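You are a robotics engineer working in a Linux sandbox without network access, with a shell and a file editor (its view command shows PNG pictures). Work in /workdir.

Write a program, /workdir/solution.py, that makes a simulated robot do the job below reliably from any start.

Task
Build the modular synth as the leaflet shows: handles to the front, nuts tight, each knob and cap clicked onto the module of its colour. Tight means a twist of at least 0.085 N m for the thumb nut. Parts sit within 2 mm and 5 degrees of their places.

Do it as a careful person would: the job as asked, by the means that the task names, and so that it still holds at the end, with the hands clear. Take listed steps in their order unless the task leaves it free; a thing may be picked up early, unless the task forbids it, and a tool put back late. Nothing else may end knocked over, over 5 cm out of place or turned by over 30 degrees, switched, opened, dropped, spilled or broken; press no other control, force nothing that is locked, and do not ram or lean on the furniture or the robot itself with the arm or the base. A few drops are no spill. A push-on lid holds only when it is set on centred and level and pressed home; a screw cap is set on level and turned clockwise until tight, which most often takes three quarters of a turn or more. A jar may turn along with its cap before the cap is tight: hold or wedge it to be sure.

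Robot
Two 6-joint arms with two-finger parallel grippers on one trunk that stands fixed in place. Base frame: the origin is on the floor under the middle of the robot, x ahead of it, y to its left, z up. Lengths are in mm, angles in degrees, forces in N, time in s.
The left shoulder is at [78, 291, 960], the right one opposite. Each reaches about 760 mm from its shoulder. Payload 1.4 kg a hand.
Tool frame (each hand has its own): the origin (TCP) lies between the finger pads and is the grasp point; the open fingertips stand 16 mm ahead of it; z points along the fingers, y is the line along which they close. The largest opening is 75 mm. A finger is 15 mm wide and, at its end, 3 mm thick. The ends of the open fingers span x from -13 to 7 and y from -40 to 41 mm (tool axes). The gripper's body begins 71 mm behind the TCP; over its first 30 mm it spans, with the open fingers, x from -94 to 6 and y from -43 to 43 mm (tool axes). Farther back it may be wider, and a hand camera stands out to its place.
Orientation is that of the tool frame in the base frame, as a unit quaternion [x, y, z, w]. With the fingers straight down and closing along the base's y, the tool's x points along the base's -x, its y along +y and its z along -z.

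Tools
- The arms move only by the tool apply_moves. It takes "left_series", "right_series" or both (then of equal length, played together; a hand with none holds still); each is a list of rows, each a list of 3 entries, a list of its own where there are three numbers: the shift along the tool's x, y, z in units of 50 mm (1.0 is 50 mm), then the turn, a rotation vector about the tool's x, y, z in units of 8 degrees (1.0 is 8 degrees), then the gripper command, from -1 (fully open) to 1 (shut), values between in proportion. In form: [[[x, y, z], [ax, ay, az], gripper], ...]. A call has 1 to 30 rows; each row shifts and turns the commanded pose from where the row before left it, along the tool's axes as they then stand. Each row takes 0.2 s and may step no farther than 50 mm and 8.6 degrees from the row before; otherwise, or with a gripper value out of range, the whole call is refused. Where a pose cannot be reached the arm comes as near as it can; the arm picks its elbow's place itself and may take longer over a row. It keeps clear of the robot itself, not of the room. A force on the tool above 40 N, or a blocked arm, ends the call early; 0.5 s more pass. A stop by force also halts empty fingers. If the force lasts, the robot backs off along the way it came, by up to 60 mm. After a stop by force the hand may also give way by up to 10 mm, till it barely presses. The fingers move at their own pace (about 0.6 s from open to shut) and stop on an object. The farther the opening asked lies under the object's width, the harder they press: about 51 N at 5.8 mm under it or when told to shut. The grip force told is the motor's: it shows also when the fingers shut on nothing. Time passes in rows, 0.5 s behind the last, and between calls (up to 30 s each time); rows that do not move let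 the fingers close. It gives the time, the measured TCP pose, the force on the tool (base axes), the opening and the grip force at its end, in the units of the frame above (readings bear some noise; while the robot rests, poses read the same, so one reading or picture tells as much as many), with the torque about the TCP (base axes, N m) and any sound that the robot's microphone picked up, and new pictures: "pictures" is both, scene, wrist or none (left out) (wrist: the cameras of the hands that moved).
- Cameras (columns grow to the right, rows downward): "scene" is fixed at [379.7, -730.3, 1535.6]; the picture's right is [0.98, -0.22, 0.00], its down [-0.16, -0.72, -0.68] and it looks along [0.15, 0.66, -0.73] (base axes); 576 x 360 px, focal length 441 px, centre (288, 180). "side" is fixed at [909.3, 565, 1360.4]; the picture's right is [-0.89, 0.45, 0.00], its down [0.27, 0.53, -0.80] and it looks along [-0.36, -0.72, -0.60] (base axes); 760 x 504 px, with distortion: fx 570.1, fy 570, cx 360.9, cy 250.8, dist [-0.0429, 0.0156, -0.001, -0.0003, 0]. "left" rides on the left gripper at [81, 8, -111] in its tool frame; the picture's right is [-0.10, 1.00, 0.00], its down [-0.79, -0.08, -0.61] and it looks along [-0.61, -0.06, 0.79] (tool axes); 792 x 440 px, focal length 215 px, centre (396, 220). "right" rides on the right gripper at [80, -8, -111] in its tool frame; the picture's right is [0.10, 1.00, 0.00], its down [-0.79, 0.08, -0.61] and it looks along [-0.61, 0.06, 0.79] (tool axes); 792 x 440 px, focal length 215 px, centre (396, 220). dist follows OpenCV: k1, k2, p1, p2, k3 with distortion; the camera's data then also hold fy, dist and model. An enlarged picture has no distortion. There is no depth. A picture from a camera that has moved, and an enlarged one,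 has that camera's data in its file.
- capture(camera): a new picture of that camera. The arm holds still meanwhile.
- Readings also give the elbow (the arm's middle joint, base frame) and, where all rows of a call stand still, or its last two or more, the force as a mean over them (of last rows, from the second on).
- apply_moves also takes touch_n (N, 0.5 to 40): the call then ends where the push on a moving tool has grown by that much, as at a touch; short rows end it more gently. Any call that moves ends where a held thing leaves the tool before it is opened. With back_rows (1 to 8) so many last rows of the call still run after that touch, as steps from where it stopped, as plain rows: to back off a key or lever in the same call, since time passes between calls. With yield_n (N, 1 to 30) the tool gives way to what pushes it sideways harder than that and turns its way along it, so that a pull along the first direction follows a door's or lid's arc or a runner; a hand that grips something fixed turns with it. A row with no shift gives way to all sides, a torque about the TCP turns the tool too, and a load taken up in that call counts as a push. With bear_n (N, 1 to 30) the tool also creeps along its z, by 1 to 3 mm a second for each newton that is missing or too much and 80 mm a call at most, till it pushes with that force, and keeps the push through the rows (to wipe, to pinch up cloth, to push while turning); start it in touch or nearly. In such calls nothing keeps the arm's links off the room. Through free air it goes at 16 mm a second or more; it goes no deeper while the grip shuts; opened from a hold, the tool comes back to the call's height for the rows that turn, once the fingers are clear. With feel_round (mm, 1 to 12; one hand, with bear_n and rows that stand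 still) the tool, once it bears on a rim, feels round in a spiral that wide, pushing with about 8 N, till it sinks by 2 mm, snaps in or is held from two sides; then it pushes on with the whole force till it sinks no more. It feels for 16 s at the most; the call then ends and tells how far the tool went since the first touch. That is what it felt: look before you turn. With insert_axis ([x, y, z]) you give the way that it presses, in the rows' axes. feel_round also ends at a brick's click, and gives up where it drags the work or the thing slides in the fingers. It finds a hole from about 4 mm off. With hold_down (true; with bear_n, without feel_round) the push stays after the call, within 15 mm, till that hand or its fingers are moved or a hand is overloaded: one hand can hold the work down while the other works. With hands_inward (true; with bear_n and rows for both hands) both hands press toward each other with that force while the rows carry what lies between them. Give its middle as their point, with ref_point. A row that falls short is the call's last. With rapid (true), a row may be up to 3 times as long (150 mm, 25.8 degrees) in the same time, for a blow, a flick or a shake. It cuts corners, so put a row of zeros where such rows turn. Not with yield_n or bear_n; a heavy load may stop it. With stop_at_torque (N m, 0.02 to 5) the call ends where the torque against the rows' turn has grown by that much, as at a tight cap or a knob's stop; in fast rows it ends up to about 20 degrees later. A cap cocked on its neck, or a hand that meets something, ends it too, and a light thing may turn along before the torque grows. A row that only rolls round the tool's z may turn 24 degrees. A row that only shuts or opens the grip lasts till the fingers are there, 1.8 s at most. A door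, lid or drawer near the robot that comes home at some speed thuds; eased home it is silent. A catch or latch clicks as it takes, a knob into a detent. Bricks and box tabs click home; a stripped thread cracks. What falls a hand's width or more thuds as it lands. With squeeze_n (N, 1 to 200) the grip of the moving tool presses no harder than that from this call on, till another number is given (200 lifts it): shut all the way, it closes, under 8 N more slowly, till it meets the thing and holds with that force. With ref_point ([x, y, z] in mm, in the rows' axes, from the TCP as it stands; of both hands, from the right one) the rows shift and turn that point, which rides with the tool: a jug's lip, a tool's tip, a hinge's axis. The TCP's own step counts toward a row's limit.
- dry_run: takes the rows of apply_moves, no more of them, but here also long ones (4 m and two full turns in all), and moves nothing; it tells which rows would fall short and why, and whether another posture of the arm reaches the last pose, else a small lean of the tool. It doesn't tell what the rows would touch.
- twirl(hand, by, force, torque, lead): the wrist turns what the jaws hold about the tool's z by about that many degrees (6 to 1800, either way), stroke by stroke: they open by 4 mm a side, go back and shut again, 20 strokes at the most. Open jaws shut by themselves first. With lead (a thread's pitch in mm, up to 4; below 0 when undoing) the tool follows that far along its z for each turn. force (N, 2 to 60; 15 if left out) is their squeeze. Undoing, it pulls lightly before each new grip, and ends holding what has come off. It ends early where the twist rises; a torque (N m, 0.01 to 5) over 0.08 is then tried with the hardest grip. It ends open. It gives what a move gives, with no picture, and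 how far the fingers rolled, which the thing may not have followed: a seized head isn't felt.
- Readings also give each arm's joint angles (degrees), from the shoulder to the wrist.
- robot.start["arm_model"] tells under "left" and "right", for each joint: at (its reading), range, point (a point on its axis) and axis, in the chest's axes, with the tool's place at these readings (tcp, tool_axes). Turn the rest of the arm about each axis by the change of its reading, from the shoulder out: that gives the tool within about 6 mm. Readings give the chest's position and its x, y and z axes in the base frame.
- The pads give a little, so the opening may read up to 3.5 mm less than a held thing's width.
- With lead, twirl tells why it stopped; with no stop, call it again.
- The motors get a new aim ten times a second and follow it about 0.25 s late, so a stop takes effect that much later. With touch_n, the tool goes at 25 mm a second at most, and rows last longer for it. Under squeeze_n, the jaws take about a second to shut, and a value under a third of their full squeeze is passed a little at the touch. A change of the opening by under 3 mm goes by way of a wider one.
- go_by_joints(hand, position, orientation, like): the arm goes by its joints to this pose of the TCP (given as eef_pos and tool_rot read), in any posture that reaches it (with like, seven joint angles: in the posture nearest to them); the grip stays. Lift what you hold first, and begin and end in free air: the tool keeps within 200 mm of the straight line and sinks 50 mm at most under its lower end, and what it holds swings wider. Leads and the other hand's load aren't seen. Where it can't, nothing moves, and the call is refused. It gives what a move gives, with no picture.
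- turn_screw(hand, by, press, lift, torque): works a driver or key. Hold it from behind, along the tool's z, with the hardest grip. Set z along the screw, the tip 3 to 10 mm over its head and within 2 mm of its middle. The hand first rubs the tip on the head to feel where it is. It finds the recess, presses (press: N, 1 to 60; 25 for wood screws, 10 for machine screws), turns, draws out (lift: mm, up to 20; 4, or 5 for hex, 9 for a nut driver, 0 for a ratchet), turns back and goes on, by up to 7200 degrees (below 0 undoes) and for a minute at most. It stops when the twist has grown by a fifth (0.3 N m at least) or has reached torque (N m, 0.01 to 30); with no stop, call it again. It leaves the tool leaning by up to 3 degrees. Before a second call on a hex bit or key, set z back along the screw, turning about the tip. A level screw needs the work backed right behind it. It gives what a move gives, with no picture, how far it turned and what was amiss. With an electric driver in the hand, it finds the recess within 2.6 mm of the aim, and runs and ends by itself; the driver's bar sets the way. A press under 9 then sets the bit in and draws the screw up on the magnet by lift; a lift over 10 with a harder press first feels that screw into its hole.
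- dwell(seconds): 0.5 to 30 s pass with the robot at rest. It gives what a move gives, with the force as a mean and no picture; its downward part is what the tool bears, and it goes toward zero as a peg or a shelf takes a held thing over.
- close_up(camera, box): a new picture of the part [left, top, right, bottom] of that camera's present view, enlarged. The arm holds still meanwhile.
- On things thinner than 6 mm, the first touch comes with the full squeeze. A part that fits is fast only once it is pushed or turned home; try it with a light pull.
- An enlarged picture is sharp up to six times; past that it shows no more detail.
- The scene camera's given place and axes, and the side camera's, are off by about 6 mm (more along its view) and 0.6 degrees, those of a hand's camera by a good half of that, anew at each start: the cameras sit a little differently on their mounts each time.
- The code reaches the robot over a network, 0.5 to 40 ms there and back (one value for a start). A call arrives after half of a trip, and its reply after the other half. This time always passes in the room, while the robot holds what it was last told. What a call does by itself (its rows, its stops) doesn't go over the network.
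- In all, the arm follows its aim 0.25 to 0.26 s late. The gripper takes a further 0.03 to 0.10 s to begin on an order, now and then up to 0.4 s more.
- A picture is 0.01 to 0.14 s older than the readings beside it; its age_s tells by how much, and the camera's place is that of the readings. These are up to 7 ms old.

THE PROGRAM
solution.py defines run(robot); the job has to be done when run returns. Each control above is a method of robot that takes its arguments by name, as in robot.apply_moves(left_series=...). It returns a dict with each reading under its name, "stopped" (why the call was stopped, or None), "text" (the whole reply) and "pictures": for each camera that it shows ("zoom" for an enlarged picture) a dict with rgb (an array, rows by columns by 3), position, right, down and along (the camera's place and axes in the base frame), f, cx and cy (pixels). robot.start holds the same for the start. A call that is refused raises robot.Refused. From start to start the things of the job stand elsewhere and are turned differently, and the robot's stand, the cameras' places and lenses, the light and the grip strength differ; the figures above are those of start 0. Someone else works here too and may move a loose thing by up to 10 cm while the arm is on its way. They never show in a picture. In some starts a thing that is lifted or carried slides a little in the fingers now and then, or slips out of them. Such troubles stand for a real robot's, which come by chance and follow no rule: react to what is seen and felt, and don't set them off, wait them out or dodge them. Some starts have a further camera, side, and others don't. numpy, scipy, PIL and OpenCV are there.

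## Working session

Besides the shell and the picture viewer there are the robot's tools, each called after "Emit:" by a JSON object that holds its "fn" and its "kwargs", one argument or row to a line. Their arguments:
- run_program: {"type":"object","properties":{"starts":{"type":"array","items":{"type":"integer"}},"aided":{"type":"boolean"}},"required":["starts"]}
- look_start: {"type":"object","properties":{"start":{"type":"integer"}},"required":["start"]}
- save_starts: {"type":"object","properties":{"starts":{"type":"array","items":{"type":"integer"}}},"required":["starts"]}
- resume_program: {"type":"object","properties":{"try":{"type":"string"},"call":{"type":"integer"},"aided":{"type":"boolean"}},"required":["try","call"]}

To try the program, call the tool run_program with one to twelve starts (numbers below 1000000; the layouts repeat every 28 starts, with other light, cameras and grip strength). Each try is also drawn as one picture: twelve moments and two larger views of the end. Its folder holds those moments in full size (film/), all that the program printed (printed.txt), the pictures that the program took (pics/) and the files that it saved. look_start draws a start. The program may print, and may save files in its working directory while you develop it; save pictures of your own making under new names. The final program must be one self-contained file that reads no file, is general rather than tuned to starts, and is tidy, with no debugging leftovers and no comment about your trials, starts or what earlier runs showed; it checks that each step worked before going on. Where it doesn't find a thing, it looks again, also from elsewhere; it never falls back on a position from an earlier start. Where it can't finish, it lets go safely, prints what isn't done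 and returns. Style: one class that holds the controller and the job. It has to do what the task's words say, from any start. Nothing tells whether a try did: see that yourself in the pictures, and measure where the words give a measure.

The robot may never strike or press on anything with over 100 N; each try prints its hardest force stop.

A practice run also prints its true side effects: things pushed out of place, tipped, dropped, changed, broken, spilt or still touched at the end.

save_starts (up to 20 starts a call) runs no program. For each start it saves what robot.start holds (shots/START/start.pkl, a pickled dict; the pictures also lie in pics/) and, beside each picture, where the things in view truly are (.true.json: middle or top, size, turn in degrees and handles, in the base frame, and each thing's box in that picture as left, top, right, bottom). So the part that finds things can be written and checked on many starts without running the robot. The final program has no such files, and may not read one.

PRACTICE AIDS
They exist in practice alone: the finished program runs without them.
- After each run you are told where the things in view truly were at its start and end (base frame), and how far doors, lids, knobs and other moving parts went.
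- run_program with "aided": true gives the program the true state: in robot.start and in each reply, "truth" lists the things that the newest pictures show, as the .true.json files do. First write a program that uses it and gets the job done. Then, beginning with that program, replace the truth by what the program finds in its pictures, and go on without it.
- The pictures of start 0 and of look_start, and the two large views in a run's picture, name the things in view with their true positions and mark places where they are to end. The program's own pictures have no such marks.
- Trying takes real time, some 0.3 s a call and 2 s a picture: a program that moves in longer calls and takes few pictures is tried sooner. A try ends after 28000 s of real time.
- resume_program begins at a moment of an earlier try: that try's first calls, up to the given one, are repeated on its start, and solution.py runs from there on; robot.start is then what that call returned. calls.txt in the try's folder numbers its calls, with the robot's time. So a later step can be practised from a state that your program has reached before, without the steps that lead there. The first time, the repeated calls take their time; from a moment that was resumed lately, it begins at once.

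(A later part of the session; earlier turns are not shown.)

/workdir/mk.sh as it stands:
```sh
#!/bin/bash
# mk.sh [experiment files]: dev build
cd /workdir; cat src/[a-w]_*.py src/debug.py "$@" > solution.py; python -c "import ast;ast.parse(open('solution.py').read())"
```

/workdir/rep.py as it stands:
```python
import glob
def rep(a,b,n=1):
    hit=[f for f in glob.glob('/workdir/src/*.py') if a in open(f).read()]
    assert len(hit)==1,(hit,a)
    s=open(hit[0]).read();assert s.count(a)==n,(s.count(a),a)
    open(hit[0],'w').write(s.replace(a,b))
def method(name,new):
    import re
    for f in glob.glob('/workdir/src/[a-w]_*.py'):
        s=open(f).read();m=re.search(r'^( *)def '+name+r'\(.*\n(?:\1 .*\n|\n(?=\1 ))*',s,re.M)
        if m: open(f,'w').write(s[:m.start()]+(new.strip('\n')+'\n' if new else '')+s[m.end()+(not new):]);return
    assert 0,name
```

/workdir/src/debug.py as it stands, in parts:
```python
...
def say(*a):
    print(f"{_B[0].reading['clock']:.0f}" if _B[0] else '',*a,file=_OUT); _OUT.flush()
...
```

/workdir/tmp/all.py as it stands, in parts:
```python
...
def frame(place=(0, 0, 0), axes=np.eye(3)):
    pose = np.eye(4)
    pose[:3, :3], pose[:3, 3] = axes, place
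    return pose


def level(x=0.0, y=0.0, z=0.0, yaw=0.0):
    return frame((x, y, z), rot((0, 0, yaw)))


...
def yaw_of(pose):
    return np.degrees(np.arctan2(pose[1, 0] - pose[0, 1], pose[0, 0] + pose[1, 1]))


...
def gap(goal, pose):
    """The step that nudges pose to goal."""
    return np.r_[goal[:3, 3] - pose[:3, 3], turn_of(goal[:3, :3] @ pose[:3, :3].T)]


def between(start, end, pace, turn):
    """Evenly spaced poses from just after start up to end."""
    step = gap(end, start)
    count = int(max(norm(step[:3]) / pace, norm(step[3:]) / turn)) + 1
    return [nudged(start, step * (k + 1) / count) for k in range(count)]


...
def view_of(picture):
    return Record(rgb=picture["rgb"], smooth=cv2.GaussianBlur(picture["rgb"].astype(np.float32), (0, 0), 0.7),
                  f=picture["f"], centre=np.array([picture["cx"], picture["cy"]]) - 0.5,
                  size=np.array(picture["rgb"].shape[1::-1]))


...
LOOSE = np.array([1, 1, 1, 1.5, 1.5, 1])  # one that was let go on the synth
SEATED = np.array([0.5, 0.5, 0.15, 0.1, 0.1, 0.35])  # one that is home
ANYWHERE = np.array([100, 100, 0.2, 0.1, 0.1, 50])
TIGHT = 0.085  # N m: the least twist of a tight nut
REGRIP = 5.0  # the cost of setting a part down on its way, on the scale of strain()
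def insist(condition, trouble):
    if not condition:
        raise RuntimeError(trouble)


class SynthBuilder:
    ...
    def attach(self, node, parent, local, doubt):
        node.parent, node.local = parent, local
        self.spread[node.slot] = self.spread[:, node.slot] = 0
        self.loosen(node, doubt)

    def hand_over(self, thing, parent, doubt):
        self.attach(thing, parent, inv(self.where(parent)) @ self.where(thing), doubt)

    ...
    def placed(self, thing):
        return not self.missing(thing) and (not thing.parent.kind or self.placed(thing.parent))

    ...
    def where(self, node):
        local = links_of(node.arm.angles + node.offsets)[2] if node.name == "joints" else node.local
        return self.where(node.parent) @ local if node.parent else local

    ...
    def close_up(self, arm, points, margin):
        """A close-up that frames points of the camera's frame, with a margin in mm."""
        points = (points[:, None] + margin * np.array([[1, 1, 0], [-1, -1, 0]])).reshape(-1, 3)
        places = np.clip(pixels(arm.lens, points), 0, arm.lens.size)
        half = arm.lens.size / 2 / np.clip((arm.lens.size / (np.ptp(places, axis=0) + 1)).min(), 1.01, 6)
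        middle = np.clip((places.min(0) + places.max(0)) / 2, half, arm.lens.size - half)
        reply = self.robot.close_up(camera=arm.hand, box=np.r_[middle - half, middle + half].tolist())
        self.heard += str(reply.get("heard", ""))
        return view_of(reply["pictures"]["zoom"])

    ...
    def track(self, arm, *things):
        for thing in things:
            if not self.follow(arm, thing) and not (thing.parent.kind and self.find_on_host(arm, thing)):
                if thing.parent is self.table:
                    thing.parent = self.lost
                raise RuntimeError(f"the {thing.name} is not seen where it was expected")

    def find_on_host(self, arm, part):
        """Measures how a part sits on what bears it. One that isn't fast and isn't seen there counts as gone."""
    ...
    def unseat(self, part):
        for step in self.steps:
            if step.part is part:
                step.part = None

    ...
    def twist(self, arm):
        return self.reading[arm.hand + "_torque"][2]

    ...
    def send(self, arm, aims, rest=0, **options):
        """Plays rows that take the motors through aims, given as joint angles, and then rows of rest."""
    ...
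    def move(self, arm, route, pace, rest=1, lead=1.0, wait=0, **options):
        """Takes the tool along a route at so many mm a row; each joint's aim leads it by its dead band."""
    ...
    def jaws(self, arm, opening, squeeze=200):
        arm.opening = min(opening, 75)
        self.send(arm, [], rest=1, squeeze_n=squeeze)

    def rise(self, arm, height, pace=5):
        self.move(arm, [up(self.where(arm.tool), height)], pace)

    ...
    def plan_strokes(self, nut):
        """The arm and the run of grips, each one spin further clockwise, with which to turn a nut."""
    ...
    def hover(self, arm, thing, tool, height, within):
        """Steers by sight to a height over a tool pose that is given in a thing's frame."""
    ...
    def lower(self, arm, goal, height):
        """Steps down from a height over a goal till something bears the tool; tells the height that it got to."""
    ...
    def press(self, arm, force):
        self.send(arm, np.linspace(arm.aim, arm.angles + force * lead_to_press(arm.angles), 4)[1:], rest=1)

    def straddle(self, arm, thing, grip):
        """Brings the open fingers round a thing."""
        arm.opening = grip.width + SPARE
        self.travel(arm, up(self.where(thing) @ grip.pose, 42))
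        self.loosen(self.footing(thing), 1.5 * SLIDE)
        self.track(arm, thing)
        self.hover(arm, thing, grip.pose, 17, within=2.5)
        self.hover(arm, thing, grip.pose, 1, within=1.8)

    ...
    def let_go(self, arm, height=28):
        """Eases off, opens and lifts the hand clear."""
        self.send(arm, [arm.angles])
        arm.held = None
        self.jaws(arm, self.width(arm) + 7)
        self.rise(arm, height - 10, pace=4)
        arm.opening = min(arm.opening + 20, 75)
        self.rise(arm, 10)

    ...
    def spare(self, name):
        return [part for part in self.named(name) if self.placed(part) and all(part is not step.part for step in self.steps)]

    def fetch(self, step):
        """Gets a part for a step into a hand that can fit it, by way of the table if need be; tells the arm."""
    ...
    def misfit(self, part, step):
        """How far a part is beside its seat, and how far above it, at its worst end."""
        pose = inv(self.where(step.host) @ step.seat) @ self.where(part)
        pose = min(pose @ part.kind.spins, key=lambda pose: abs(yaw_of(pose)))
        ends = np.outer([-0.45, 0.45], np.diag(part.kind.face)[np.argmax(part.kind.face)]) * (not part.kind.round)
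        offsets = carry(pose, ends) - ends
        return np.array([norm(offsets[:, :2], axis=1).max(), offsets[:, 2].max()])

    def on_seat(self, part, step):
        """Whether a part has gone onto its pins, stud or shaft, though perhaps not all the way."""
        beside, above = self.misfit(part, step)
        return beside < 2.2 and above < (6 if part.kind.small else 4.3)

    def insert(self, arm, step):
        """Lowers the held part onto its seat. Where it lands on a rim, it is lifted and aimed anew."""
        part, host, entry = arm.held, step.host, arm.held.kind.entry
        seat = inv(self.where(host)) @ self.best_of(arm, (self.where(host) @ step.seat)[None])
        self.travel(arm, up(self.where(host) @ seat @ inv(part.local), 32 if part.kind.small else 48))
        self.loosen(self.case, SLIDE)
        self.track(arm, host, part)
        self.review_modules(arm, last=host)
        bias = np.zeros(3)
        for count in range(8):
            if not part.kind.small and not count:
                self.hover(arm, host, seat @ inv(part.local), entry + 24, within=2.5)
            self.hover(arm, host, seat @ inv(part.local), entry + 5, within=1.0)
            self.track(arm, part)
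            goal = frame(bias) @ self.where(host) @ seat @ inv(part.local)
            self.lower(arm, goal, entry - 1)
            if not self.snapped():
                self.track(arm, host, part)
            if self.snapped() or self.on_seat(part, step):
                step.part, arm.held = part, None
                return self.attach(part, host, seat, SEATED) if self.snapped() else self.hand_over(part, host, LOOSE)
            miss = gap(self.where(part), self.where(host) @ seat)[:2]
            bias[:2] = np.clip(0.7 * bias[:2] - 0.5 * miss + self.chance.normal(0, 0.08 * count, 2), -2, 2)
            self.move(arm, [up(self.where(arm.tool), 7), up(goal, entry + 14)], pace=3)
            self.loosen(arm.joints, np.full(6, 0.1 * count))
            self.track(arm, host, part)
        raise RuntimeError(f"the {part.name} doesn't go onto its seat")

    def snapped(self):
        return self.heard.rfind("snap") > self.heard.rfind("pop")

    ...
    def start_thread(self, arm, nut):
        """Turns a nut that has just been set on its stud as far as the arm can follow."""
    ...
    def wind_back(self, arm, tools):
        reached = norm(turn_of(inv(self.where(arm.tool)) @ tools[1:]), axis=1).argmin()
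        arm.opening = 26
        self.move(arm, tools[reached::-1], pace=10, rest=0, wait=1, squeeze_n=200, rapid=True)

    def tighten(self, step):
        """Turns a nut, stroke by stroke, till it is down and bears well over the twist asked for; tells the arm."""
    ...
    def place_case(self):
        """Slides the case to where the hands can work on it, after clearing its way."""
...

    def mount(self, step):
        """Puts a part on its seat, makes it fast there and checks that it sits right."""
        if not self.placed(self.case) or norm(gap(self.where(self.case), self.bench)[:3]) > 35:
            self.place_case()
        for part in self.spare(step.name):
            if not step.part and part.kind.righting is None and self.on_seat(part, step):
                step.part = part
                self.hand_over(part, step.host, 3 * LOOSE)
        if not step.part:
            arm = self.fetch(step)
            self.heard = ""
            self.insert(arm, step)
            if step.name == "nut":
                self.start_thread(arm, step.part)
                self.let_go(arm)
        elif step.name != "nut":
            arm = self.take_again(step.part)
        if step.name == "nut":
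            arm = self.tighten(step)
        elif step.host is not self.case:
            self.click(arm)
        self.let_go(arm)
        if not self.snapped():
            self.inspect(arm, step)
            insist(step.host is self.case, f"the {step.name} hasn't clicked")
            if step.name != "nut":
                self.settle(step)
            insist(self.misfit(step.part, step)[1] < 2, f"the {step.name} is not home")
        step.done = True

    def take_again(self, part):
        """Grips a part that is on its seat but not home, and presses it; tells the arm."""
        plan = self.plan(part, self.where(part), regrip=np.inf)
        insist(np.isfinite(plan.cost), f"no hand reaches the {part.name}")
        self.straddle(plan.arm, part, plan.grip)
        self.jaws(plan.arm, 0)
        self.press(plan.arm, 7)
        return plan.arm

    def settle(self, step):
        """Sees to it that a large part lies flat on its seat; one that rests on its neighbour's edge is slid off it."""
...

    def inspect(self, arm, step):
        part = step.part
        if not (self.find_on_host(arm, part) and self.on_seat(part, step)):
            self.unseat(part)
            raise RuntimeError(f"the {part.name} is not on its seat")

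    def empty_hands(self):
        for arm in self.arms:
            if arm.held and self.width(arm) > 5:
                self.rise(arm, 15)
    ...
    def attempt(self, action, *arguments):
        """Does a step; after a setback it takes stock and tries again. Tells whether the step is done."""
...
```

```bash
cd /workdir; grep -v "^[0-9]* *#\|PLAN" runs/030_start56/o.txt | sed 's/   */ /g' | cut -c1-330 | head -120 | awk '{ if ($2=="up") print substr($0,index($0,"F ["),40); else print }' | cut -c1-330
```

```text
1569 START 12.6
right_gripper_force: 51.0
right_joint angles: [23.0, 46.8, 0.0, 76.3, 51.5, 97.3, 35.4]
right_elbow: [255.3, -217.6, 1142.2]
right joints allow a turn about the tool's z of: [80.0, -160.0]
chest position: [0.1, -0.1, 960.1]
chest axes: [[1.0, 0.0, 0.0002], [0.0, 1.0, 0.0], [-0.0002, 0.0, 1.0]] None
1547 CU ['stopped', 'text', '3.96 times; it has an f, cx and cy of its own', 'pictures'] 3.96 times; it has an f, cx and cy of its own
1547 CU ['stopped', 'text', '3.96 times; it has an f, cx and cy of its own', 'pictures'] 3.96 times; it has an f, cx and cy of its own
1547 CU ['stopped', 'text', '3.96 times; it has an f, cx and cy of its own', 'pictures'] 3.96 times; it has an f, cx and cy of its own
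1547 CU ['stopped', 'text', '3.96 times; it has an f, cx and cy of its own', 'pictures'] 3.96 times; it has an f, cx and cy of its own
1550 press (10,) r [ 468. -114. 811.] h-11 l11 F [2.0, 1.5, 9.5] Tz 0.01 w 12.6 elb 76.0
1550 None clock: 1550.2
left_eef_pos: [218.7, 354.6, 1000.5]
left_tool_rot: [-0.001, 0.989, -0.006, 0.149]
left_contact_force: [0.8, 0.1, 0.9]
left_torque: [0.03, -0.04, 0.06]
left_grip_width: 45.1
left_gripper_force: 0.0
left_joint angles: [-20.4, -28.3, 0.0, 120.4, 72.1, 83.5, -19.4]
left_elbow: [-39.4, 261.9, 1195.1]
right_eef_pos: [460.9, -125.6, 811.8]
right_tool_rot: [0.111, 0.991, -0.033, 0.071]
right_contact_force: [2.0, 1.5, 9.5]
right_torque: [0.0, -0.14, 0.01]
right_grip_width: 12.6
right_gripper_force: 50.6
right_joint angles: [23.0, 46.9, 0.0, 76.3, 51.5, 97.3, 35.4]
right_elbow: [256.4, -215.7, 1139.1]
right joints allow a turn about the tool's z of: [80.0, -160.0]
chest position: [0.1, 
1552 press (14,) r [ 468. -114. 811.] h-11 l11 F [-5.5, -2.3, 10.3] Tz -0.06 w 12.6 elb 76.0
1552 None 
1553 press (19,) r [ 467. -114. 810.] h-11 l11 F [2.1, 0.7, 18.4] Tz -0.01 w 12.6 elb 76.0
1553 None 
1554 press (25,) r [ 467. -115. 809.] h-11 l11 F [0.3, 0.5, 20.9] Tz -0.01 w 12.6 elb 77.0
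1554 None 
1556 press (31,) r [ 466. -116. 808.] h-11 l11 F [-1.0, -0.1, 25.2] Tz -0.05 w 12.6 elb 77.0
1556 None 
1569 tug 1 grip 5.1 r [ 467. -115. 813.] h-10 l11 F [-0.1, 0.9, -0.3] Tz -0.04 w 12.9 elb 78.0
1571 HEARD pop
F [0.1, 0.6, -0.8] Tz -0.02 w 12.9 elb 7
F [2.3, 1.4, -2.2] Tz 0.01 w 12.9 elb 77
F [-0.5, 0.8, -2.7] Tz -0.02 w 12.9 elb 
F [2.3, 0.9, -2.0] Tz 0.02 w 12.9 elb 77
1575 end r [ 463. -117. 832.] h-10 l11 F [3.5, 0.9, -2.3] Tz 0.01 w 12.9 elb 78.0
1575 CAME True
1589 lowered 0.8 [ 0. -0.5] r [ 467. -115. 813.] h-10 l13 F [1.1, 0.6, 8.9] Tz 0.02 w 12.6 elb 80.0
1589 misfit [0.2 1.6]
1589 HEARD SO FAR 
1592 HEARD snap
1593 tug 2 grip 4.8 r [ 467. -114. 813.] h-10 l13 F [0.4, -0.2, 3.1] Tz -0.03 w 13.0 elb 80.0
F [3.8, 1.4, -6.3] Tz -0.01 w 13.0 elb 8
F [0.5, 0.1, -8.2] Tz 0.03 w 13.0 elb 80
1597 HEARD pop
F [1.2, 1.1, -3.0] Tz 0.01 w 13.0 elb 80
F [0.3, 0.2, -2.6] Tz 0.01 w 13.0 elb 80
1599 end r [ 466. -114. 822.] h-10 l13 F [-1.4, 0.1, -2.6] Tz 0.02 w 13.0 elb 80.0
1599 UNSNAPPED CAME True snappop
1605 lowered -2.3 [-0.5 0.1] r [ 468. -115. 813.] h-10 l11 F [-7.3, -2.9, 6.0] Tz -0.03 w 12.1 elb 77.0
1606 HEARD snap
1606 press (10,) r [ 467. -115. 812.] h-10 l11 F [4.2, 2.3, 8.9] Tz 0.01 w 12.1 elb 77.0
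1621 tug 1 grip 3.1 r [439. -70. 813.] h34 l12 F [-6.1, -3.7, 0.6] Tz 0.0 w 18.8 elb 81.0
F [1.0, 1.3, -4.0] Tz 0.02 w 18.8 elb 81
F [0.8, 0.4, -6.5] Tz 0.04 w 19.0 elb 81
F [0.0, 0.9, -6.2] Tz 0.0 w 18.6 elb 80.
F [1.1, 0.3, -6.1] Tz -0.01 w 18.6 elb 8
1627 end r [439. -70. 821.] h34 l12 F [0.5, -0.1, -5.5] Tz 0.01 w 18.5 elb 80.0
1627 CAME True
1628 HEARD pop
1630 Traceback (most recent call last):
 File "solution.py", line 1856, in run
 experiment(b) if 'experiment' in globals() else b.build()
 ~~~~~~~~~~^^^
 File "solution.py", line 1895, in experiment
 b.insert(arm,step);say('HEARD SO FAR',b.heard)
 ~~~~~~~~^^^^^^^^^^
 File "solution.py", line 1525, in insert
 self.review_modules(arm, last=host)
 ~~~~~~~~~~~~~~~~~~~^^^^^^^^^^^^^^^^
 File "solution.py", line 962, in review_modules
 fit = self.match(arm, module)
 File "solution.py", line 1772, in g
 r=f(self,*a,**k)
 File "solution.py", line 904, in match
 parts = [part for part in self.mounted(thing) if not part.kind.small]
 ^^^^^^^^^
AttributeError: 'NoneType' object has no attribute 'kind'

1630 END calls 1462 real 1741
```

```bash
cd /workdir && for r in 029_57 029_58 029_59 029_60 029_61; do python ov.py $r | grep -vE "knob:|cap:|survey" | sed -E 's/(:\[[0-9. ]+\])( -?[0-9]+){6,}/\1 .../' | cut -c1-260; done
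```

```text
##### 029_57x71
58 CASE: 58.1 [668.1 98.3 6.2] -> [502 80 6.2] ('left', '[-34 109 53] h-0 l28') <board l h84 l-8 e58> v-1.7e63 <nut l h-15 l13 e84> v-0.5e83 <nut r h30 l12 e78> v0.4e95 <case l h6 l28 e54>x
179 board: <board l h-60 l12 e81> v-1.2e60[0.9 -0.3][0.7 -0 ]
213 red: <red l h-28 l32 e46> v-0.9e115[1 0.3][0.7 0.4][0.7 0 ]
247 blue: <blue r h14 l28 e55> v-0.9e53[0.6 0.5][0.9 -1.1][0.9 0 ]
296 yellow:xxx
  !!! 316 c391 the yellow module is not seen where it was expected [ mount fetch pick grasp straddle track]x
339 yellow: <yellow l h3 l40 e45> v-1.2e102 <yellow l h-15 l12 e56> v-2.1e68[0.8 -0.4][0.7 -0.2][0.7 0 ]
404 white: <white r h-3 l33 e41> v-1.5e87[1.3 -0.3][1.1 -0.3][1.1 0 ]
452 nut: <nut l h-0 l16 e90> v2.3e63[0.4 3.8] Sl10l20:[0.6 4.2] ...T0.5 LT0.22/2[1.8:10 -1.0:21 -3.9:27 -5.6:3 -0.0:-2][0.3 0.4]
640 nut: <nut l h-45 l32 e61>x v2.8e54[0.6 4 ] Sl6l40:[0.4 4.6] ...T0.2 LT0.24/1[0.2:7 -1.6:25 -2.9:8 -0.3:-6][0.7 0.1]
895 nut: <nut l h0 l20 e106> v3.3e61[0.9 4.1] Sl9l28:[1 4.2] ...T0.7 LT0.21/8[-11.0:14 -13.9:10 -17.3:5 -19.9:15 -22.5:24 -23.7:3 -0.5:3][1 0]
1128 nut: <nut l h-0 l24 e68> v3.0e53[0.8 3.6] Sl8l36:[1.1 4.1] ...T0.0 LT0.22/14[-28.8:22 -31.5:20 -34.8:20 -37.7:19 -40.5:33 -42.1:7 -0.8:-7][1.1 -0.1]
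1728 END calls 1537 real 2199
##### 029_58x80
65 CASE: 18.4 [480.7 43.3 -7.2] -> [480.7 43.3 -7.2] None
65 board: <board l h-106 l12 e108> v-0.7e58[0.6 -0.1][0.4 0.2][0.4 0 ]
103 red: <red l h2 l12 e86> v-0.1e89[0.4 1 ][0.4 1.6][0.4 0 ]
135 blue: <blue r h4 l24 e113> v-1.0e54[0.5 0.3][0.3 0.5][0.3 0 ]
174 yellow: <yellow l h85 l12 e49> v-1.0e70[0.7 0 ][0.4 0.2][0.4 0 ]
228 white: <white r h23 l12 e79> v-1.1e76[0.8 0.3][0.8 0.5][0.8 0 ]
275 nut: <nut l h-60 l20 e64> v3.1e59[0.7 3.9] Sl9l28:[0.4 4.4] ...T0.7 LT0.22/2[0.9:6 -1.4:22 -4.1:25 -5.5:7 -0.1:-6][0.6 0.6]
523 nut: <nut r h60 l24 e60> v2.9e64[0.6 4.3] Sr8l28:[0.8 4.5] ...T0.9 LT0.24/2[0.1:-4 -2.1:15 -4.7:25 -4.8:-4 -0.7:-4][0.7 0.5]
772 nut: <nut l h75 l24 e135> v6.0e60[2.4 6.5] v2.6e61[0.5 3.6] Sl7l28:[0.8 4 ] ...T0.5 LT0.23/8[-10.8:15 -13.9:9 -17.1:9 -20.0:20 -22.5:25 -23.5:5 -0.1:-9][0.8 0.2]
1035 nut: <nut r h120 l36 e62> v3.3e75[0.7 4.2] Sl6l32:[0.9 4.1] ...T0.3 LT0.24/2[0.1:7 -1.8:23 -4.5:26 -5.8:3 -0.7:-7][1 0.2]
1603 END calls 1414 real 2096
##### 029_59x64
58 CASE: 26.4 [577 33.5 -12.7] -> [414 40 -12.7] ('right', '[-32 -109 53] h-0 l <board r h95 l13 e65> v-1.9e115xxx
  !!! 110 c149 the nut is not seen where it was expected [ place_case stow shift pick grasp straddle track]xxxxx
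118 CASE: 16.8 [576.1 32.5 -12.7] -> [414 40 -12.7] ('right', '[-32 -109 53] h-0 <nut r h45 l12 e87> v-0.3e120 <nut r h45 l12 e94> v-0.0e66 <case r h-13 l16 e53>x
199 board: <board r h60 l12 e115> v-0.5e63[0.8 0.1][0.6 0.4][0.6 -0 ]
234 red: <red l h2 l12 e82> v-0.4e100[0.4 0.9][0.6 1.5][0.6 0 ]
272 blue: <blue r h107 l12 e60>x v-1.0e59[1 0.2][0.7 0.6][0.7 0 ]
313 yellow: <yellow l h4 l12 e55> v0.5e89[0.3 0.8][0.3 0 ]
355 white: <white r h3 l17 e49> v-0.2e98[0.4 0.8][0.8 0.6][0.8 0 ]
402 nut: <nut l h-0 l12 e127> v3.1e59[0.5 3.8] Sl10l16:[0.4 4.1] ...T0.8 LT0.21/8[-10.8:15 -13.8:18 -16.8:21 -19.5:21 -22.5:24 -24.0:7 -2.2:0][0.5 0.2]
590 nut: <nut r h15 l12 e64> v3.6e72[0.3 4.2] Sr11l12:[0.3 4.1] ... LT0.20/5[-0.5:13 -3.9:10 -7.1:9 -9.8:19 -12.6:21 -12.8:-1 -1.1:-5][0.3 0.3]
796 nut: <nut l h-60 l16 e61> v3.0e61[0.2 3.8] Sl9l20:[0.2 4.2] ...T0.6 LT0.21/3[0.2:-1 -1.4:19 -4.5:19 -7.7:24 -8.9:2 -0.3:-2][0.3 -0.4]
1001 nut: <nut l h0 l20 e96> v2.9e65[0.3 3.8] Sr10l20:[0.4 4.4] ...T0.8 LT0.22/3[0.3:7 -1.6:20 -4.5:21 -7.4:26 -7.5:4 -0.6:-1][0.3 0.4]
1504 END calls 1394 real 1818
##### 029_60x63
59 CASE: 24.6 [601 -83.4 -1.6] -> [390 -40 -1.6] ('right', '[-32 -109 53] h-0 lxxx
  !!! 73 c113 the board is not seen where it was expected [ place_case stow shift pick grasp straddle track]
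98 CASE: 24.3 [602.4 -86.1 -1.6] -> [390 -40 -1.6] ('right', '[-32 -109 53] h-0 <board l h-55 l12 e93>x v-0.3e125 <red r h-15 l16 e88> v-0.4e117 <blue r h15 l12 e107> v0.0e123 <case r h-2 l16 e55>x
213 board: <board l h-90 l12 e126> v-0.5e67[0.5 -0.1][1 -0.5][1 -0]
248 red: <red l h4 l16 e61> v-1.0e100[0.3 0.3][0.3 0 ]
282 blue: <blue r h-8 l12 e88> v-1.1e91[0.2 0.7][1 1.5][1 0]
321 yellow: <yellow l h4 l16 e59> v0.0e76[1 1.2][0.4 0.9][0.4 0 ]
362 white: <white r h1 l12 e90> v-0.0e114[0.1 1 ][0.3 1 ][0.3 0 ]
401 nut: <nut l h-15 l17 e115> v2.8e67[0.2 3.9] Sl10l16:[0.1 4.2] ...T1.0 LT0.23/1[3.0:-2 0.4:29 -1.5:8 1.1:-6][0.2 0.3]
584 nut: <nut r h15 l12 e127> v3.1e87[0.1 4.1] Sr11l12:[0.3 4.4] ...T1.2 LT0.22/1[1.7:2 -1.0:22 -1.4:-4 0.3:-2][0.2 0.1]
762 nut: <nut l h-30 l20 e114> v2.9e64[0.4 3.5] Sr11l12:[0.8 4.5] ...T1.2 LT0.21/7[-7.9:14 -11.5:11 -13.9:13 -17.0:20 -19.2:26 -19.4:-1 -1.3:-4][1.2 0.3]
954 nut: <nut l h-15 l24 e132> v3.1e58[0.7 3.9] Sr11l12:[0.8 4.6] ...T1.0 LT0.21/1[2.4:-3 -0.1:22 -0.4:-1 1.3:-3][0.7 0.3]
1446 END calls 1266 real 1699
##### 029_61x56
67 CASE: 55.4 [671.7 -61.4 -6.8] -> [502 -40 -6.8] ('right', '[-34 -109 52] h-0 <board r h-62 l12 e56> v-0.9e89 <yellow r h45 l28 e54> v-0.3e93 <nut l h-30 l12 e79> v-0.0e90 <case r h-6 l32 e54>x
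207 board: <board r h76 l24 e90> v-1.3e70[0.9 0 ][0.7 0.3][0.7 0 ]
241 red: <red l h26 l48 e48> v-1.2e116 <red l h-15 l12 e59> v0.1e62[0.5 0.7][0.7 0.6][0.7 0 ]
305 blue: <blue r h8 l24 e47> v-0.9e74[0.7 0.6][0.5 0.7][0.5 0 ]
351 yellow: <yellow l h3 l28 e40>x v-0.3e76[1.4 1.7][1.8 1.3] p7 v-1.3e77x[0.6 0.5][0.6 0 ]
433 white: <white r h5 l28 e52> v-1.4e105[1.2 -0.1][0.8 -0.1][0.8 -0 ]
477 nut: <nut l h-15 l32 e118> v2.5e55[0.3 4.3] Sl7l40:[0.4 4.4] ...T-0.1 LT0.25/24[-59.3:12 -62.5:3 -65.6:14 -67.7:22 -70.7:30 -72.4:6 -0.9:-6][0.8 0.3]
804 nut: <nut r h15 l16 e91> v3.4e55[0 4.1] Sr9l24:[0.3 4.3] ... LT0.24/19[-44.2:7 -47.3:8 -49.5:19 -52.4:24 -54.9:29 -55.0:2 -1.5:-6][0.3 0.4]
1040 nut: <nut r h60 l32 e50> v2.5e63[0.1 3.9] Sr6l36:[0.4 4.4] ...T0.1 LT0.24/4[0.2:-5 -2.1:5 -4.9:12 -7.8:19 -10.3:33 -10.3:1 -1.0:-5][0.3 -0.2]
1319 nut: <nut l h-30 l40 e113> v3.4e56[0.3 4.1] Sr8l32:[0.3 4.3] ...T-0.0 LT0.24/2[0.0:7 -1.4:24 -4.4:26 -4.6:2 -0.4:-4][0.4 0.6]
1972 END calls 1720 real 2594
```

```bash
cd /workdir && cat > tmp/e62.py <<'EOF'
import sys; sys.path.insert(0,'/workdir')
from rep import *
rep("""            self.lower(arm, goal, entry - 1)
""","""            self.lower(arm, goal, entry - 1)
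            if host is not self.case:
                self.ease_off(arm)  # a snap would go unheard while pictures are taken
""")
rep("""        self.heard += str(reply.get("heard", ""))
        return view_of(""","""        return view_of(""")
rep("""        \"\"\"Eases off, opens and lifts the hand clear.\"\"\"
        self.send(arm, [arm.angles])
""","""        \"\"\"Opens the hand and lifts it clear.\"\"\"
        self.ease_off(arm)
""")
rep("""    def straddle(self""","""    def ease_off(self, arm):
        self.send(arm, [arm.angles])

    def straddle(self""")
method('mount','''
    def mount(self, step):
        """Puts a part on its seat, makes it fast there and checks that it sits right."""
        if not self.placed(self.case) or norm(gap(self.where(self.case), self.bench)[:3]) > 35:
            self.place_case()
        for part in self.spare(step.name):
            if not step.part and part.kind.righting is None and self.on_seat(part, step):
                step.part = part
                self.hand_over(part, step.host, 3 * LOOSE)
        self.heard, holder = "", None
        if not step.part:
            holder = self.fetch(step)
            self.insert(holder, step)
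        if step.host is not self.case:
            self.click_on(holder, step)
        elif step.name == "nut":
            self.screw_down(holder, step)
        else:
            self.settle(holder, step)
        step.done = True

    def click_on(self, arm, step):
        """Presses a knob or a cap, harder and harder, till it snaps home."""
        if not arm:
            arm = self.take_again(step.part)
            self.press(arm, -18)  # it can only snap if it isn't home yet
        for force in (10, 14, 19, 25, 31):
            if not self.snapped():
                self.press(arm, force)
        self.let_go(arm)
        if not self.snapped():
            self.inspect(arm, step)
            raise RuntimeError(f"the {step.name} hasn't clicked")

    def screw_down(self, arm, step):
        if arm:
            self.start_thread(arm, step.part)
            self.let_go(arm)
        arm = self.tighten(step)
        self.let_go(arm)
        insist(self.inspect(arm, step) < 1.5, "the nut is not down")
''')
method('click','')
method('take_again','''
    def take_again(self, part):
        """Grips a part that is on its seat; tells the arm."""
        plan = self.plan(part, self.where(part), regrip=np.inf)
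        insist(np.isfinite(plan.cost), f"no hand reaches the {part.name}")
        self.straddle(plan.arm, part, plan.grip)
        self.jaws(plan.arm, 0)
        return plan.arm
''')
method('settle','')
rep("""    def take_again(self""","""    def settle(self, arm, step):
        \"\"\"Sees to it that a large part lies flat on its seat; one that rests on its neighbour's edge is slid off it.\"\"\"
        part = step.part
        for _ in range(3):
            if not arm:
                arm = self.take_again(part)
                downhill = self.where(step.host)[:3, :2] @ part.local[:2, 2]
                self.rise(arm, 1.5)
                self.lower(arm, frame(2.5 * downhill / max(norm(downhill), FLAT)) @ self.where(arm.tool), 0)
            self.let_go(arm)
            above, arm = self.inspect(arm, step), None
            if above < 2 and norm(part.local[:2, 2]) < FLAT:
                return self.attach(part, step.host, level(*part.local[:2, 3], step.seat[2, 3], yaw_of(part.local)), SEATED)
        insist(above < 2.5, f"the {step.name} is not home")

    def take_again(self""")
method('inspect','''
    def inspect(self, arm, step):
        \"\"\"Looks whether a step's part is on its seat; tells how far it is from home.\"\"\"
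        part = step.part
        if not (self.find_on_host(arm, part) and self.on_seat(part, step)):
            self.unseat(part)
            raise RuntimeError(f"the {part.name} is not on its seat")
        return self.misfit(part, step)[1]
''')
rep("TIGHT = 0.085 ","FLAT = 0.02  # the steepest slope of a part that lies flat\nTIGHT = 0.085 ")
EOF
python tmp/e62.py && cat > tmp/y8.py <<'EOF'

_exp0=experiment
def breakaway(b,step):
    nut=step.part;arm,grips=b.plan_strokes(nut);grips=grips[::-1]
    b.straddle(arm,nut,Record(pose=grips[0],width=15));b.hover(arm,nut,grips[0],0,within=1.3)
    tools=(b.where(nut)@grips)[:6];b.jaws(arm,0,45);out=[]
    for tool in [t for s,e in zip(tools,tools[1:]) for t in between(s,e,10,2.6)]:
        b.move(arm,[tool],pace=10,rest=0);out.append(round(-100*b.twist(arm)))
    b.jaws(arm,26);b.wind_back(arm,tools);b.track(arm,nut);b.hover(arm,nut,grips[0],0,within=1.3);tools=(b.where(nut)@grips)[:6];b.jaws(arm,0,45);o2=[]
    for tool in [t for s,e in zip(tools,tools[1:]) for t in between(s,e,10,5.1)]:
        b.move(arm,[tool],pace=10,rest=0);o2.append(round(-100*b.twist(arm)))
    say('NOTE undo',*out,'|',*o2);b.let_go(arm)
def experiment(b):
    _exp0(b)
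    if all(s.done for s in b.steps):
        for k in (9,16): b.steps[k].done=False;b.attempt(b.mount,b.steps[k])
        for s in b.steps[5:9]: b.attempt(breakaway,b,s)
        b.attempt(b.withdraw)
EOF
./mk.sh tmp/y6.py tmp/y8.py
```

```text
(no output)
```

Emit:
{"fn": "run_program", "kwargs": {
  "starts": [11,62,63,64,65,66,67,69],
  "aided": true
}}

```text
start 11: the program ran to its end; ended at 1108 s after 1119 calls; force stops 0; side effects: none; picture: runs/031_start11/film.png
truly, at the start (base frame, mm): synth case middle [486.0, 12.0, 770.0], turned 173.0 degrees; power board middle [318.0, 28.0, 747.0], turned -88.0 degrees; oscillator module middle [576.0, 341.0, 763.0], turned -97.0 degrees; filter module middle [541.0, -243.0, 763.0], turned -104.0 degrees; envelope module middle [622.0, 228.0, 763.0], turned -72.0 degrees; mixer module middle [484.0, -126.0, 763.0], turned -85.0 degrees; thumb nut middle [425.0, -235.0, 747.0], turned 170.0 degrees; thumb nut middle [428.0, 171.0, 747.0], turned 148.0 degrees; thumb nut middle [298.0, 188.0, 747.0], turned 73.0 degrees; thumb nut middle [505.0, 187.0, 747.0], turned 122.0 degrees; knob middle [332.0, -108.0, 748.0], turned -43.0 degrees; knob middle [381.0, -219.0, 748.0], turned -95.0 degrees; knob middle [341.0, -166.0, 748.0], turned -60.0 degrees; knob middle [355.0, 260.0, 748.0], turned -69.0 degrees; knob middle [447.0, 258.0, 748.0], turned -91.0 degrees; knob middle [388.0, -149.0, 748.0], turned -71.0 degrees
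truly, at the end (base frame, mm): synth case middle [484.0, 12.0, 770.0], turned 172.0 degrees; power board middle [485.0, 12.0, 758.0], turned -8.0 degrees; oscillator module middle [559.0, 1.0, 790.0], turned 172.0 degrees; filter module middle [541.0, -243.0, 763.0], turned -104.0 degrees; envelope module middle [622.0, 228.0, 763.0], turned -72.0 degrees; mixer module middle [409.0, 23.0, 790.0], turned 172.0 degrees; thumb nut middle [340.0, -247.0, 747.0], turned -135.0 degrees; thumb nut middle [428.0, 171.0, 747.0], turned 148.0 degrees; thumb nut middle [552.0, -59.0, 801.0], turned -7.0 degrees; thumb nut middle [505.0, 187.0, 747.0], turned 122.0 degrees; knob middle [561.0, 13.0, 804.0], turned -143.0 degrees; knob middle [556.0, -25.0, 804.0], turned -113.0 degrees; knob middle [342.0, -166.0, 748.0], turned -60.0 degrees; knob middle [355.0, 260.0, 748.0], turned -69.0 degrees; knob middle [447.0, 258.0, 748.0], turned -91.0 degrees; knob middle [388.0, -149.0, 748.0], turned -71.0 degrees
Setback: INJECTED tip.
Setback: INJECTED tip.
Setback: INJECTED tip.
Setback: INJECTED tip.
Setback: INJECTED tip.
Setback: the cap is not seen where it was expected.
Setback: something is in the way to the cap.
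Setback: something is in the way to the cap.

start 62: the program ran to its end; ended at 1909 s after 1739 calls; force stops 0; side effects: none; picture: runs/031_start62/film.png
truly, at the start (base frame, mm): synth case middle [639.0, 48.0, 770.0], turned -97.0 degrees; power board middle [447.0, 12.0, 747.0], turned -128.0 degrees; oscillator module middle [719.0, 318.0, 763.0], turned -60.0 degrees; filter module middle [615.0, -243.0, 763.0], turned -80.0 degrees; envelope module middle [604.0, 219.0, 763.0], turned -89.0 degrees; mixer module middle [602.0, -156.0, 763.0], turned -92.0 degrees; thumb nut middle [407.0, -117.0, 747.0], turned 102.0 degrees; thumb nut middle [416.0, 340.0, 747.0], turned -89.0 degrees; thumb nut middle [455.0, 189.0, 747.0], turned 128.0 degrees; thumb nut middle [544.0, 304.0, 747.0], turned 122.0 degrees; knob middle [481.0, -178.0, 748.0], turned -65.0 degrees; knob middle [484.0, -266.0, 748.0], turned -74.0 degrees; knob middle [415.0, -190.0, 748.0], turned -65.0 degrees; knob middle [399.0, 230.0, 748.0], turned -123.0 degrees; knob middle [494.0, 152.0, 748.0], turned -58.0 degrees; knob middle [476.0, -125.0, 748.0], turned 104.0 degrees
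truly, at the end (base frame, mm): synth case middle [450.0, 48.0, 770.0], turned -91.0 degrees; power board middle [450.0, 48.0, 758.0], turned 89.0 degrees; oscillator module middle [452.0, 123.0, 790.0], turned -91.0 degrees; filter module middle [450.0, 73.0, 790.0], turned -91.0 degrees; envelope module middle [450.0, 22.0, 790.0], turned -91.0 degrees; mixer module middle [449.0, -28.0, 790.0], turned -91.0 degrees; thumb nut middle [511.0, -29.0, 801.0], turned -145.0 degrees; thumb nut middle [512.0, 72.0, 801.0], turned -17.0 degrees; thumb nut middle [511.0, 22.0, 801.0], turned -44.0 degrees; thumb nut middle [513.0, 123.0, 801.0], turned -122.0 degrees; knob middle [478.0, 123.0, 804.0], turned -37.0 degrees; knob middle [440.0, 124.0, 804.0], turned -30.0 degrees; knob middle [438.0, 73.0, 804.0], turned -37.0 degrees; knob middle [476.0, 72.0, 804.0], turned -139.0 degrees; knob middle [476.0, 22.0, 804.0], turned -75.0 degrees; knob middle [438.0, 22.0, 804.0], turned 117.0 degrees
The synth is built.

start 63: the program ran to its end; ended at 1803 s after 1650 calls; force stops 0; side effects: none; picture: runs/031_start63/film.png
truly, at the start (base frame, mm): synth case middle [522.0, 103.0, 770.0], turned -97.0 degrees; power board middle [318.0, 82.0, 747.0], turned -110.0 degrees; oscillator module middle [575.0, 377.0, 763.0], turned -128.0 degrees; filter module middle [498.0, -181.0, 763.0], turned -85.0 degrees; envelope module middle [520.0, 265.0, 763.0], turned -90.0 degrees; mixer module middle [553.0, -75.0, 763.0], turned -84.0 degrees; thumb nut middle [448.0, -51.0, 747.0], turned 91.0 degrees; thumb nut middle [411.0, 413.0, 747.0], turned -170.0 degrees; thumb nut middle [312.0, 222.0, 747.0], turned 117.0 degrees; thumb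 nut middle [415.0, 300.0, 747.0], turned 64.0 degrees; knob middle [342.0, -76.0, 748.0], turned -83.0 degrees; knob middle [329.0, -171.0, 748.0], turned 92.0 degrees; knob middle [439.0, -96.0, 748.0], turned -62.0 degrees; knob middle [321.0, 273.0, 748.0], turned -56.0 degrees; knob middle [371.0, 279.0, 748.0], turned -83.0 degrees; knob middle [385.0, -94.0, 748.0], turned -85.0 degrees
truly, at the end (base frame, mm): synth case middle [397.0, 63.0, 770.0], turned -90.0 degrees; power board middle [397.0, 63.0, 758.0], turned -90.0 degrees; oscillator module middle [397.0, 139.0, 790.0], turned -90.0 degrees; filter module middle [397.0, 88.0, 790.0], turned -90.0 degrees; envelope module middle [398.0, 37.0, 790.0], turned -90.0 degrees; mixer module middle [398.0, -13.0, 790.0], turned -90.0 degrees; thumb nut middle [458.0, 38.0, 801.0], turned -128.0 degrees; thumb nut middle [458.0, -13.0, 801.0], turned -104.0 degrees; thumb nut middle [458.0, 88.0, 801.0], turned -136.0 degrees; thumb nut middle [458.0, 139.0, 801.0], turned 167.0 degrees; knob middle [423.0, 139.0, 804.0], turned -54.0 degrees; knob middle [385.0, 139.0, 804.0], turned 121.0 degrees; knob middle [385.0, 88.0, 804.0], turned -47.0 degrees; knob middle [423.0, 88.0, 804.0], turned -86.0 degrees; knob middle [424.0, 37.0, 804.0], turned -114.0 degrees; knob middle [386.0, 37.0, 804.0], turned -70.0 degrees
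The synth is built.

start 64: the program ran to its end; ended at 1907 s after 1857 calls; force stops 0; side effects: none; picture: runs/031_start64/film.png
truly, at the start (base frame, mm): synth case middle [588.0, -126.0, 770.0], turned -87.0 degrees; power board middle [408.0, -143.0, 747.0], turned -59.0 degrees; oscillator module middle [596.0, 190.0, 763.0], turned -107.0 degrees; filter module middle [694.0, -381.0, 763.0], turned -73.0 degrees; envelope module middle [573.0, 87.0, 763.0], turned -80.0 degrees; mixer module middle [585.0, -293.0, 763.0], turned -88.0 degrees; thumb nut middle [382.0, -259.0, 747.0], turned 96.0 degrees; thumb nut middle [399.0, 168.0, 747.0], turned -137.0 degrees; thumb nut middle [373.0, 50.0, 747.0], turned 69.0 degrees; thumb nut middle [493.0, 156.0, 747.0], turned -137.0 degrees; knob middle [528.0, -367.0, 748.0], turned -121.0 degrees; knob middle [524.0, -419.0, 748.0], turned -77.0 degrees; knob middle [349.0, -307.0, 748.0], turned -160.0 degrees; knob middle [403.0, -24.0, 748.0], turned -121.0 degrees; knob middle [454.0, 0.0, 748.0], turned -165.0 degrees; knob middle [422.0, -319.0, 748.0], turned -104.0 degrees
truly, at the end (base frame, mm): synth case middle [407.0, -66.0, 770.0], turned -94.0 degrees; power board middle [408.0, -66.0, 758.0], turned 86.0 degrees; oscillator module middle [412.0, 9.0, 790.0], turned -94.0 degrees; filter module middle [410.0, -41.0, 790.0], turned -94.0 degrees; envelope module middle [406.0, -91.0, 790.0], turned -94.0 degrees; mixer module middle [402.0, -142.0, 790.0], turned -94.0 degrees; thumb nut middle [463.0, -147.0, 801.0], turned -123.0 degrees; thumb nut middle [466.0, -96.0, 801.0], turned -39.0 degrees; thumb nut middle [474.0, 5.0, 801.0], turned -170.0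 degrees; thumb nut middle [470.0, -45.0, 801.0], turned -37.0 degrees; knob middle [400.0, 10.0, 804.0], turned -64.0 degrees; knob middle [438.0, 7.0, 804.0], turned -21.0 degrees; knob middle [436.0, -43.0, 804.0], turned -120.0 degrees; knob middle [398.0, -40.0, 804.0], turned -126.0 degrees; knob middle [394.0, -90.0, 804.0], turned 176.0 degrees; knob middle [432.0, -93.0, 804.0], turned -78.0 degrees
The synth is built.

start 65: the program ran to its end; ended at 971 s after 880 calls; force stops 0; side effects: sy nut1 is still touched; picture: runs/031_start65/film.png
truly, at the start (base frame, mm): synth case middle [618.0, -2.0, 770.0], turned -82.0 degrees; power board middle [428.0, 23.0, 747.0], turned -94.0 degrees; oscillator module middle [597.0, 262.0, 763.0], turned -69.0 degrees; filter module middle [682.0, -282.0, 763.0], turned -104.0 degrees; envelope module middle [620.0, 165.0, 763.0], turned -90.0 degrees; mixer module middle [635.0, -192.0, 763.0], turned -82.0 degrees; thumb nut middle [436.0, -167.0, 747.0], turned 135.0 degrees; thumb nut middle [468.0, 287.0, 747.0], turned 91.0 degrees; thumb nut middle [379.0, 142.0, 747.0], turned 87.0 degrees; thumb nut middle [495.0, 182.0, 747.0], turned 99.0 degrees; knob middle [398.0, -184.0, 748.0], turned 174.0 degrees; knob middle [496.0, -227.0, 748.0], turned -89.0 degrees; knob middle [493.0, -280.0, 748.0], turned -120.0 degrees; knob middle [407.0, 205.0, 748.0], turned -81.0 degrees; knob middle [498.0, 54.0, 748.0], turned -106.0 degrees; knob middle [537.0, -169.0, 748.0], turned -63.0 degrees
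truly, at the end (base frame, mm): synth case middle [521.0, 307.0, 832.0], turned -13.0 degrees; power board middle [521.0, 314.0, 822.0], turned -13.0 degrees; oscillator module middle [449.0, 311.0, 865.0], turned -13.0 degrees; filter module middle [498.0, 299.0, 852.0], turned -13.0 degrees; envelope module middle [546.0, 288.0, 841.0], turned -13.0 degrees; mixer module middle [595.0, 277.0, 829.0], turned -13.0 degrees; thumb nut middle [614.0, 316.0, 874.0], turned -178.0 degrees; thumb nut middle [518.0, 335.0, 900.0], turned 42.0 degrees; thumb nut middle [354.0, 189.0, 747.0], turned 26.0 degrees; thumb nut middle [469.0, 349.0, 909.0], turned 117.0 degrees; knob middle [398.0, -184.0, 748.0], turned 174.0 degrees; knob middle [496.0, -227.0, 748.0], turned -89.0 degrees; knob middle [493.0, -280.0, 748.0], turned -120.0 degrees; knob middle [395.0, 240.0, 748.0], turned -67.0 degrees; knob middle [499.0, 356.0, 748.0], turned -82.0 degrees; knob middle [537.0, -169.0, 748.0], turned -63.0 degrees
Setback: the nut is not on its seat.
Setback: the case is not seen where it was expected.
Setback: something lies where the nut was to be set down.
Setback: something lies where the nut was to be set down.
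Setback: the nut can't be brought to its place as it is held.
Setback: the nut can't be brought to its place as it is held.
Setback: the nut can't be brought to its place as it is held.
Setback: the nut can't be brought to its place as it is held.
Setback: the nut can't be brought to its place as it is held.
Setback: the nut can't be brought to its place as it is held.
Setback: the nut can't be brought to its place as it is held.
Setback: the nut can't be brought to its place as it is held.
Setback: the nut can't be brought to its place as it is held.
Setback: the nut can't be brought to its place as it is held.
Not done: nut, nut, red knob, red knob, blue knob, blue knob, yellow knob, yellow knob, cap, cap

start 66: the program ran to its end; ended at 1878 s after 1786 calls; force stops 0; side effects: none; picture: runs/031_start66/film.png
truly, at the start (base frame, mm): synth case middle [583.0, 38.0, 770.0], turned -101.0 degrees; power board middle [400.0, 13.0, 747.0], turned 111.0 degrees; oscillator module middle [552.0, 316.0, 763.0], turned -107.0 degrees; filter module middle [558.0, -228.0, 763.0], turned -104.0 degrees; envelope module middle [617.0, 219.0, 763.0], turned -79.0 degrees; mixer module middle [565.0, -136.0, 763.0], turned -90.0 degrees; thumb nut middle [355.0, -141.0, 747.0], turned 62.0 degrees; thumb nut middle [431.0, 333.0, 747.0], turned 106.0 degrees; thumb nut middle [423.0, 133.0, 747.0], turned 97.0 degrees; thumb nut middle [459.0, 243.0, 747.0], turned 110.0 degrees; knob middle [459.0, -161.0, 748.0], turned -80.0 degrees; knob middle [443.0, -228.0, 748.0], turned -167.0 degrees; knob middle [394.0, -123.0, 748.0], turned -70.0 degrees; knob middle [387.0, 295.0, 748.0], turned -110.0 degrees; knob middle [412.0, 208.0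, 748.0], turned -92.0 degrees; knob middle [436.0, -107.0, 748.0], turned -88.0 degrees
truly, at the end (base frame, mm): synth case middle [426.0, 55.0, 770.0], turned -95.0 degrees; power board middle [425.0, 55.0, 758.0], turned 85.0 degrees; oscillator module middle [432.0, 132.0, 790.0], turned -95.0 degrees; filter module middle [428.0, 81.0, 790.0], turned -94.0 degrees; envelope module middle [424.0, 30.0, 790.0], turned -95.0 degrees; mixer module middle [419.0, -21.0, 790.0], turned -94.0 degrees; thumb nut middle [480.0, -25.0, 801.0], turned 176.0 degrees; thumb nut middle [485.0, 25.0, 801.0], turned 174.0 degrees; thumb nut middle [493.0, 126.0, 801.0], turned -125.0 degrees; thumb nut middle [489.0, 76.0, 801.0], turned -159.0 degrees; knob middle [458.0, 130.0, 804.0], turned -38.0 degrees; knob middle [420.0, 133.0, 804.0], turned -125.0 degrees; knob middle [416.0, 82.0, 804.0], turned -59.0 degrees; knob middle [454.0, 79.0, 804.0], turned -143.0 degrees; knob middle [450.0, 28.0, 804.0], turned -35.0 degrees; knob middle [412.0, 31.0, 804.0], turned -76.0 degrees
The synth is built.

start 67: the program ran to its end; ended at 1890 s after 1806 calls; force stops 0; side effects: none; picture: runs/031_start67/film.png
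truly, at the start (base frame, mm): synth case middle [486.0, 12.0, 770.0], turned 173.0 degrees; power board middle [318.0, 28.0, 747.0], turned -88.0 degrees; oscillator module middle [576.0, 341.0, 763.0], turned -97.0 degrees; filter module middle [541.0, -243.0, 763.0], turned -104.0 degrees; envelope module middle [622.0, 228.0, 763.0], turned -72.0 degrees; mixer module middle [484.0, -126.0, 763.0], turned -85.0 degrees; thumb nut middle [425.0, -235.0, 747.0], turned 170.0 degrees; thumb nut middle [428.0, 171.0, 747.0], turned 148.0 degrees; thumb nut middle [298.0, 188.0, 747.0], turned 73.0 degrees; thumb nut middle [505.0, 187.0, 747.0], turned 122.0 degrees; knob middle [332.0, -108.0, 748.0], turned -43.0 degrees; knob middle [381.0, -219.0, 748.0], turned -95.0 degrees; knob middle [341.0, -166.0, 748.0], turned -60.0 degrees; knob middle [355.0, 260.0, 748.0], turned -69.0 degrees; knob middle [447.0, 258.0, 748.0], turned -91.0 degrees; knob middle [388.0, -149.0, 748.0], turned -71.0 degrees
truly, at the end (base frame, mm): synth case middle [422.0, 35.0, 770.0], turned 176.0 degrees; power board middle [422.0, 35.0, 758.0], turned -4.0 degrees; oscillator module middle [498.0, 30.0, 790.0], turned 176.0 degrees; filter module middle [447.0, 33.0, 790.0], turned 176.0 degrees; envelope module middle [398.0, 36.0, 790.0], turned 176.0 degrees; mixer module middle [347.0, 40.0, 790.0], turned 176.0 degrees; thumb nut middle [494.0, -31.0, 801.0], turned -58.0 degrees; thumb nut middle [444.0, -28.0, 801.0], turned -124.0 degrees; thumb nut middle [393.0, -25.0, 801.0], turned -138.0 degrees; thumb nut middle [342.0, -21.0, 801.0], turned -154.0 degrees; knob middle [498.0, 42.0, 804.0], turned -16.0 degrees; knob middle [496.0, 4.0, 804.0], turned -67.0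 degrees; knob middle [446.0, 7.0, 804.0], turned -47.0 degrees; knob middle [448.0, 45.0, 804.0], turned -87.0 degrees; knob middle [398.0, 48.0, 804.0], turned -109.0 degrees; knob middle [396.0, 10.0, 804.0], turned -57.0 degrees
Setback: the red module is not seen where it was expected.
Setback: the yellow module is not on its seat.
The synth is built.

start 69: the program ran to its end; ended at 1949 s after 1795 calls; force stops 0; side effects: none; picture: runs/031_start69/film.png
truly, at the start (base frame, mm): synth case middle [562.0, 35.0, 770.0], turned -79.0 degrees; power board middle [390.0, 63.0, 747.0], turned 109.0 degrees; oscillator module middle [561.0, 312.0, 763.0], turned -114.0 degrees; filter module middle [567.0, -232.0, 763.0], turned -95.0 degrees; envelope module middle [571.0, 215.0, 763.0], turned -86.0 degrees; mixer module middle [650.0, -138.0, 763.0], turned -91.0 degrees; thumb nut middle [335.0, -72.0, 747.0], turned 89.0 degrees; thumb nut middle [334.0, 254.0, 747.0], turned 59.0 degrees; thumb nut middle [354.0, 180.0, 747.0], turned 108.0 degrees; thumb nut middle [404.0, 282.0, 747.0], turned 175.0 degrees; knob middle [353.0, -134.0, 748.0], turned -98.0 degrees; knob middle [393.0, -114.0, 748.0], turned -123.0 degrees; knob middle [467.0, -159.0, 748.0], turned -57.0 degrees; knob middle [438.0, 277.0, 748.0], turned -100.0 degrees; knob middle [443.0, 232.0, 748.0], turned -106.0 degrees; knob middle [424.0, -155.0, 748.0], turned -88.0 degrees
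truly, at the end (base frame, mm): synth case middle [436.0, 22.0, 770.0], turned -74.0 degrees; power board middle [437.0, 22.0, 758.0], turned 106.0 degrees; oscillator module middle [416.0, 95.0, 790.0], turned -74.0 degrees; filter module middle [430.0, 46.0, 790.0], turned -74.0 degrees; envelope module middle [444.0, -3.0, 790.0], turned -74.0 degrees; mixer module middle [458.0, -52.0, 790.0], turned -74.0 degrees; thumb nut middle [516.0, -34.0, 801.0], turned -162.0 degrees; thumb nut middle [502.0, 15.0, 801.0], turned -177.0 degrees; thumb nut middle [488.0, 63.0, 801.0], turned -141.0 degrees; thumb nut middle [474.0, 112.0, 801.0], turned -74.0 degrees; knob middle [441.0, 102.0, 804.0], turned -67.0 degrees; knob middle [404.0, 92.0, 804.0], turned -91.0 degrees; knob middle [418.0, 43.0, 804.0], turned -27.0 degrees; knob middle [455.0, 53.0, 804.0], turned -129.0 degrees; knob middle [469.0, 4.0, 804.0], turned -135.0 degrees; knob middle [432.0, -6.0, 804.0], turned -57.0 degrees
Setback: the yellow module is not seen where it was expected.
The synth is built.
```

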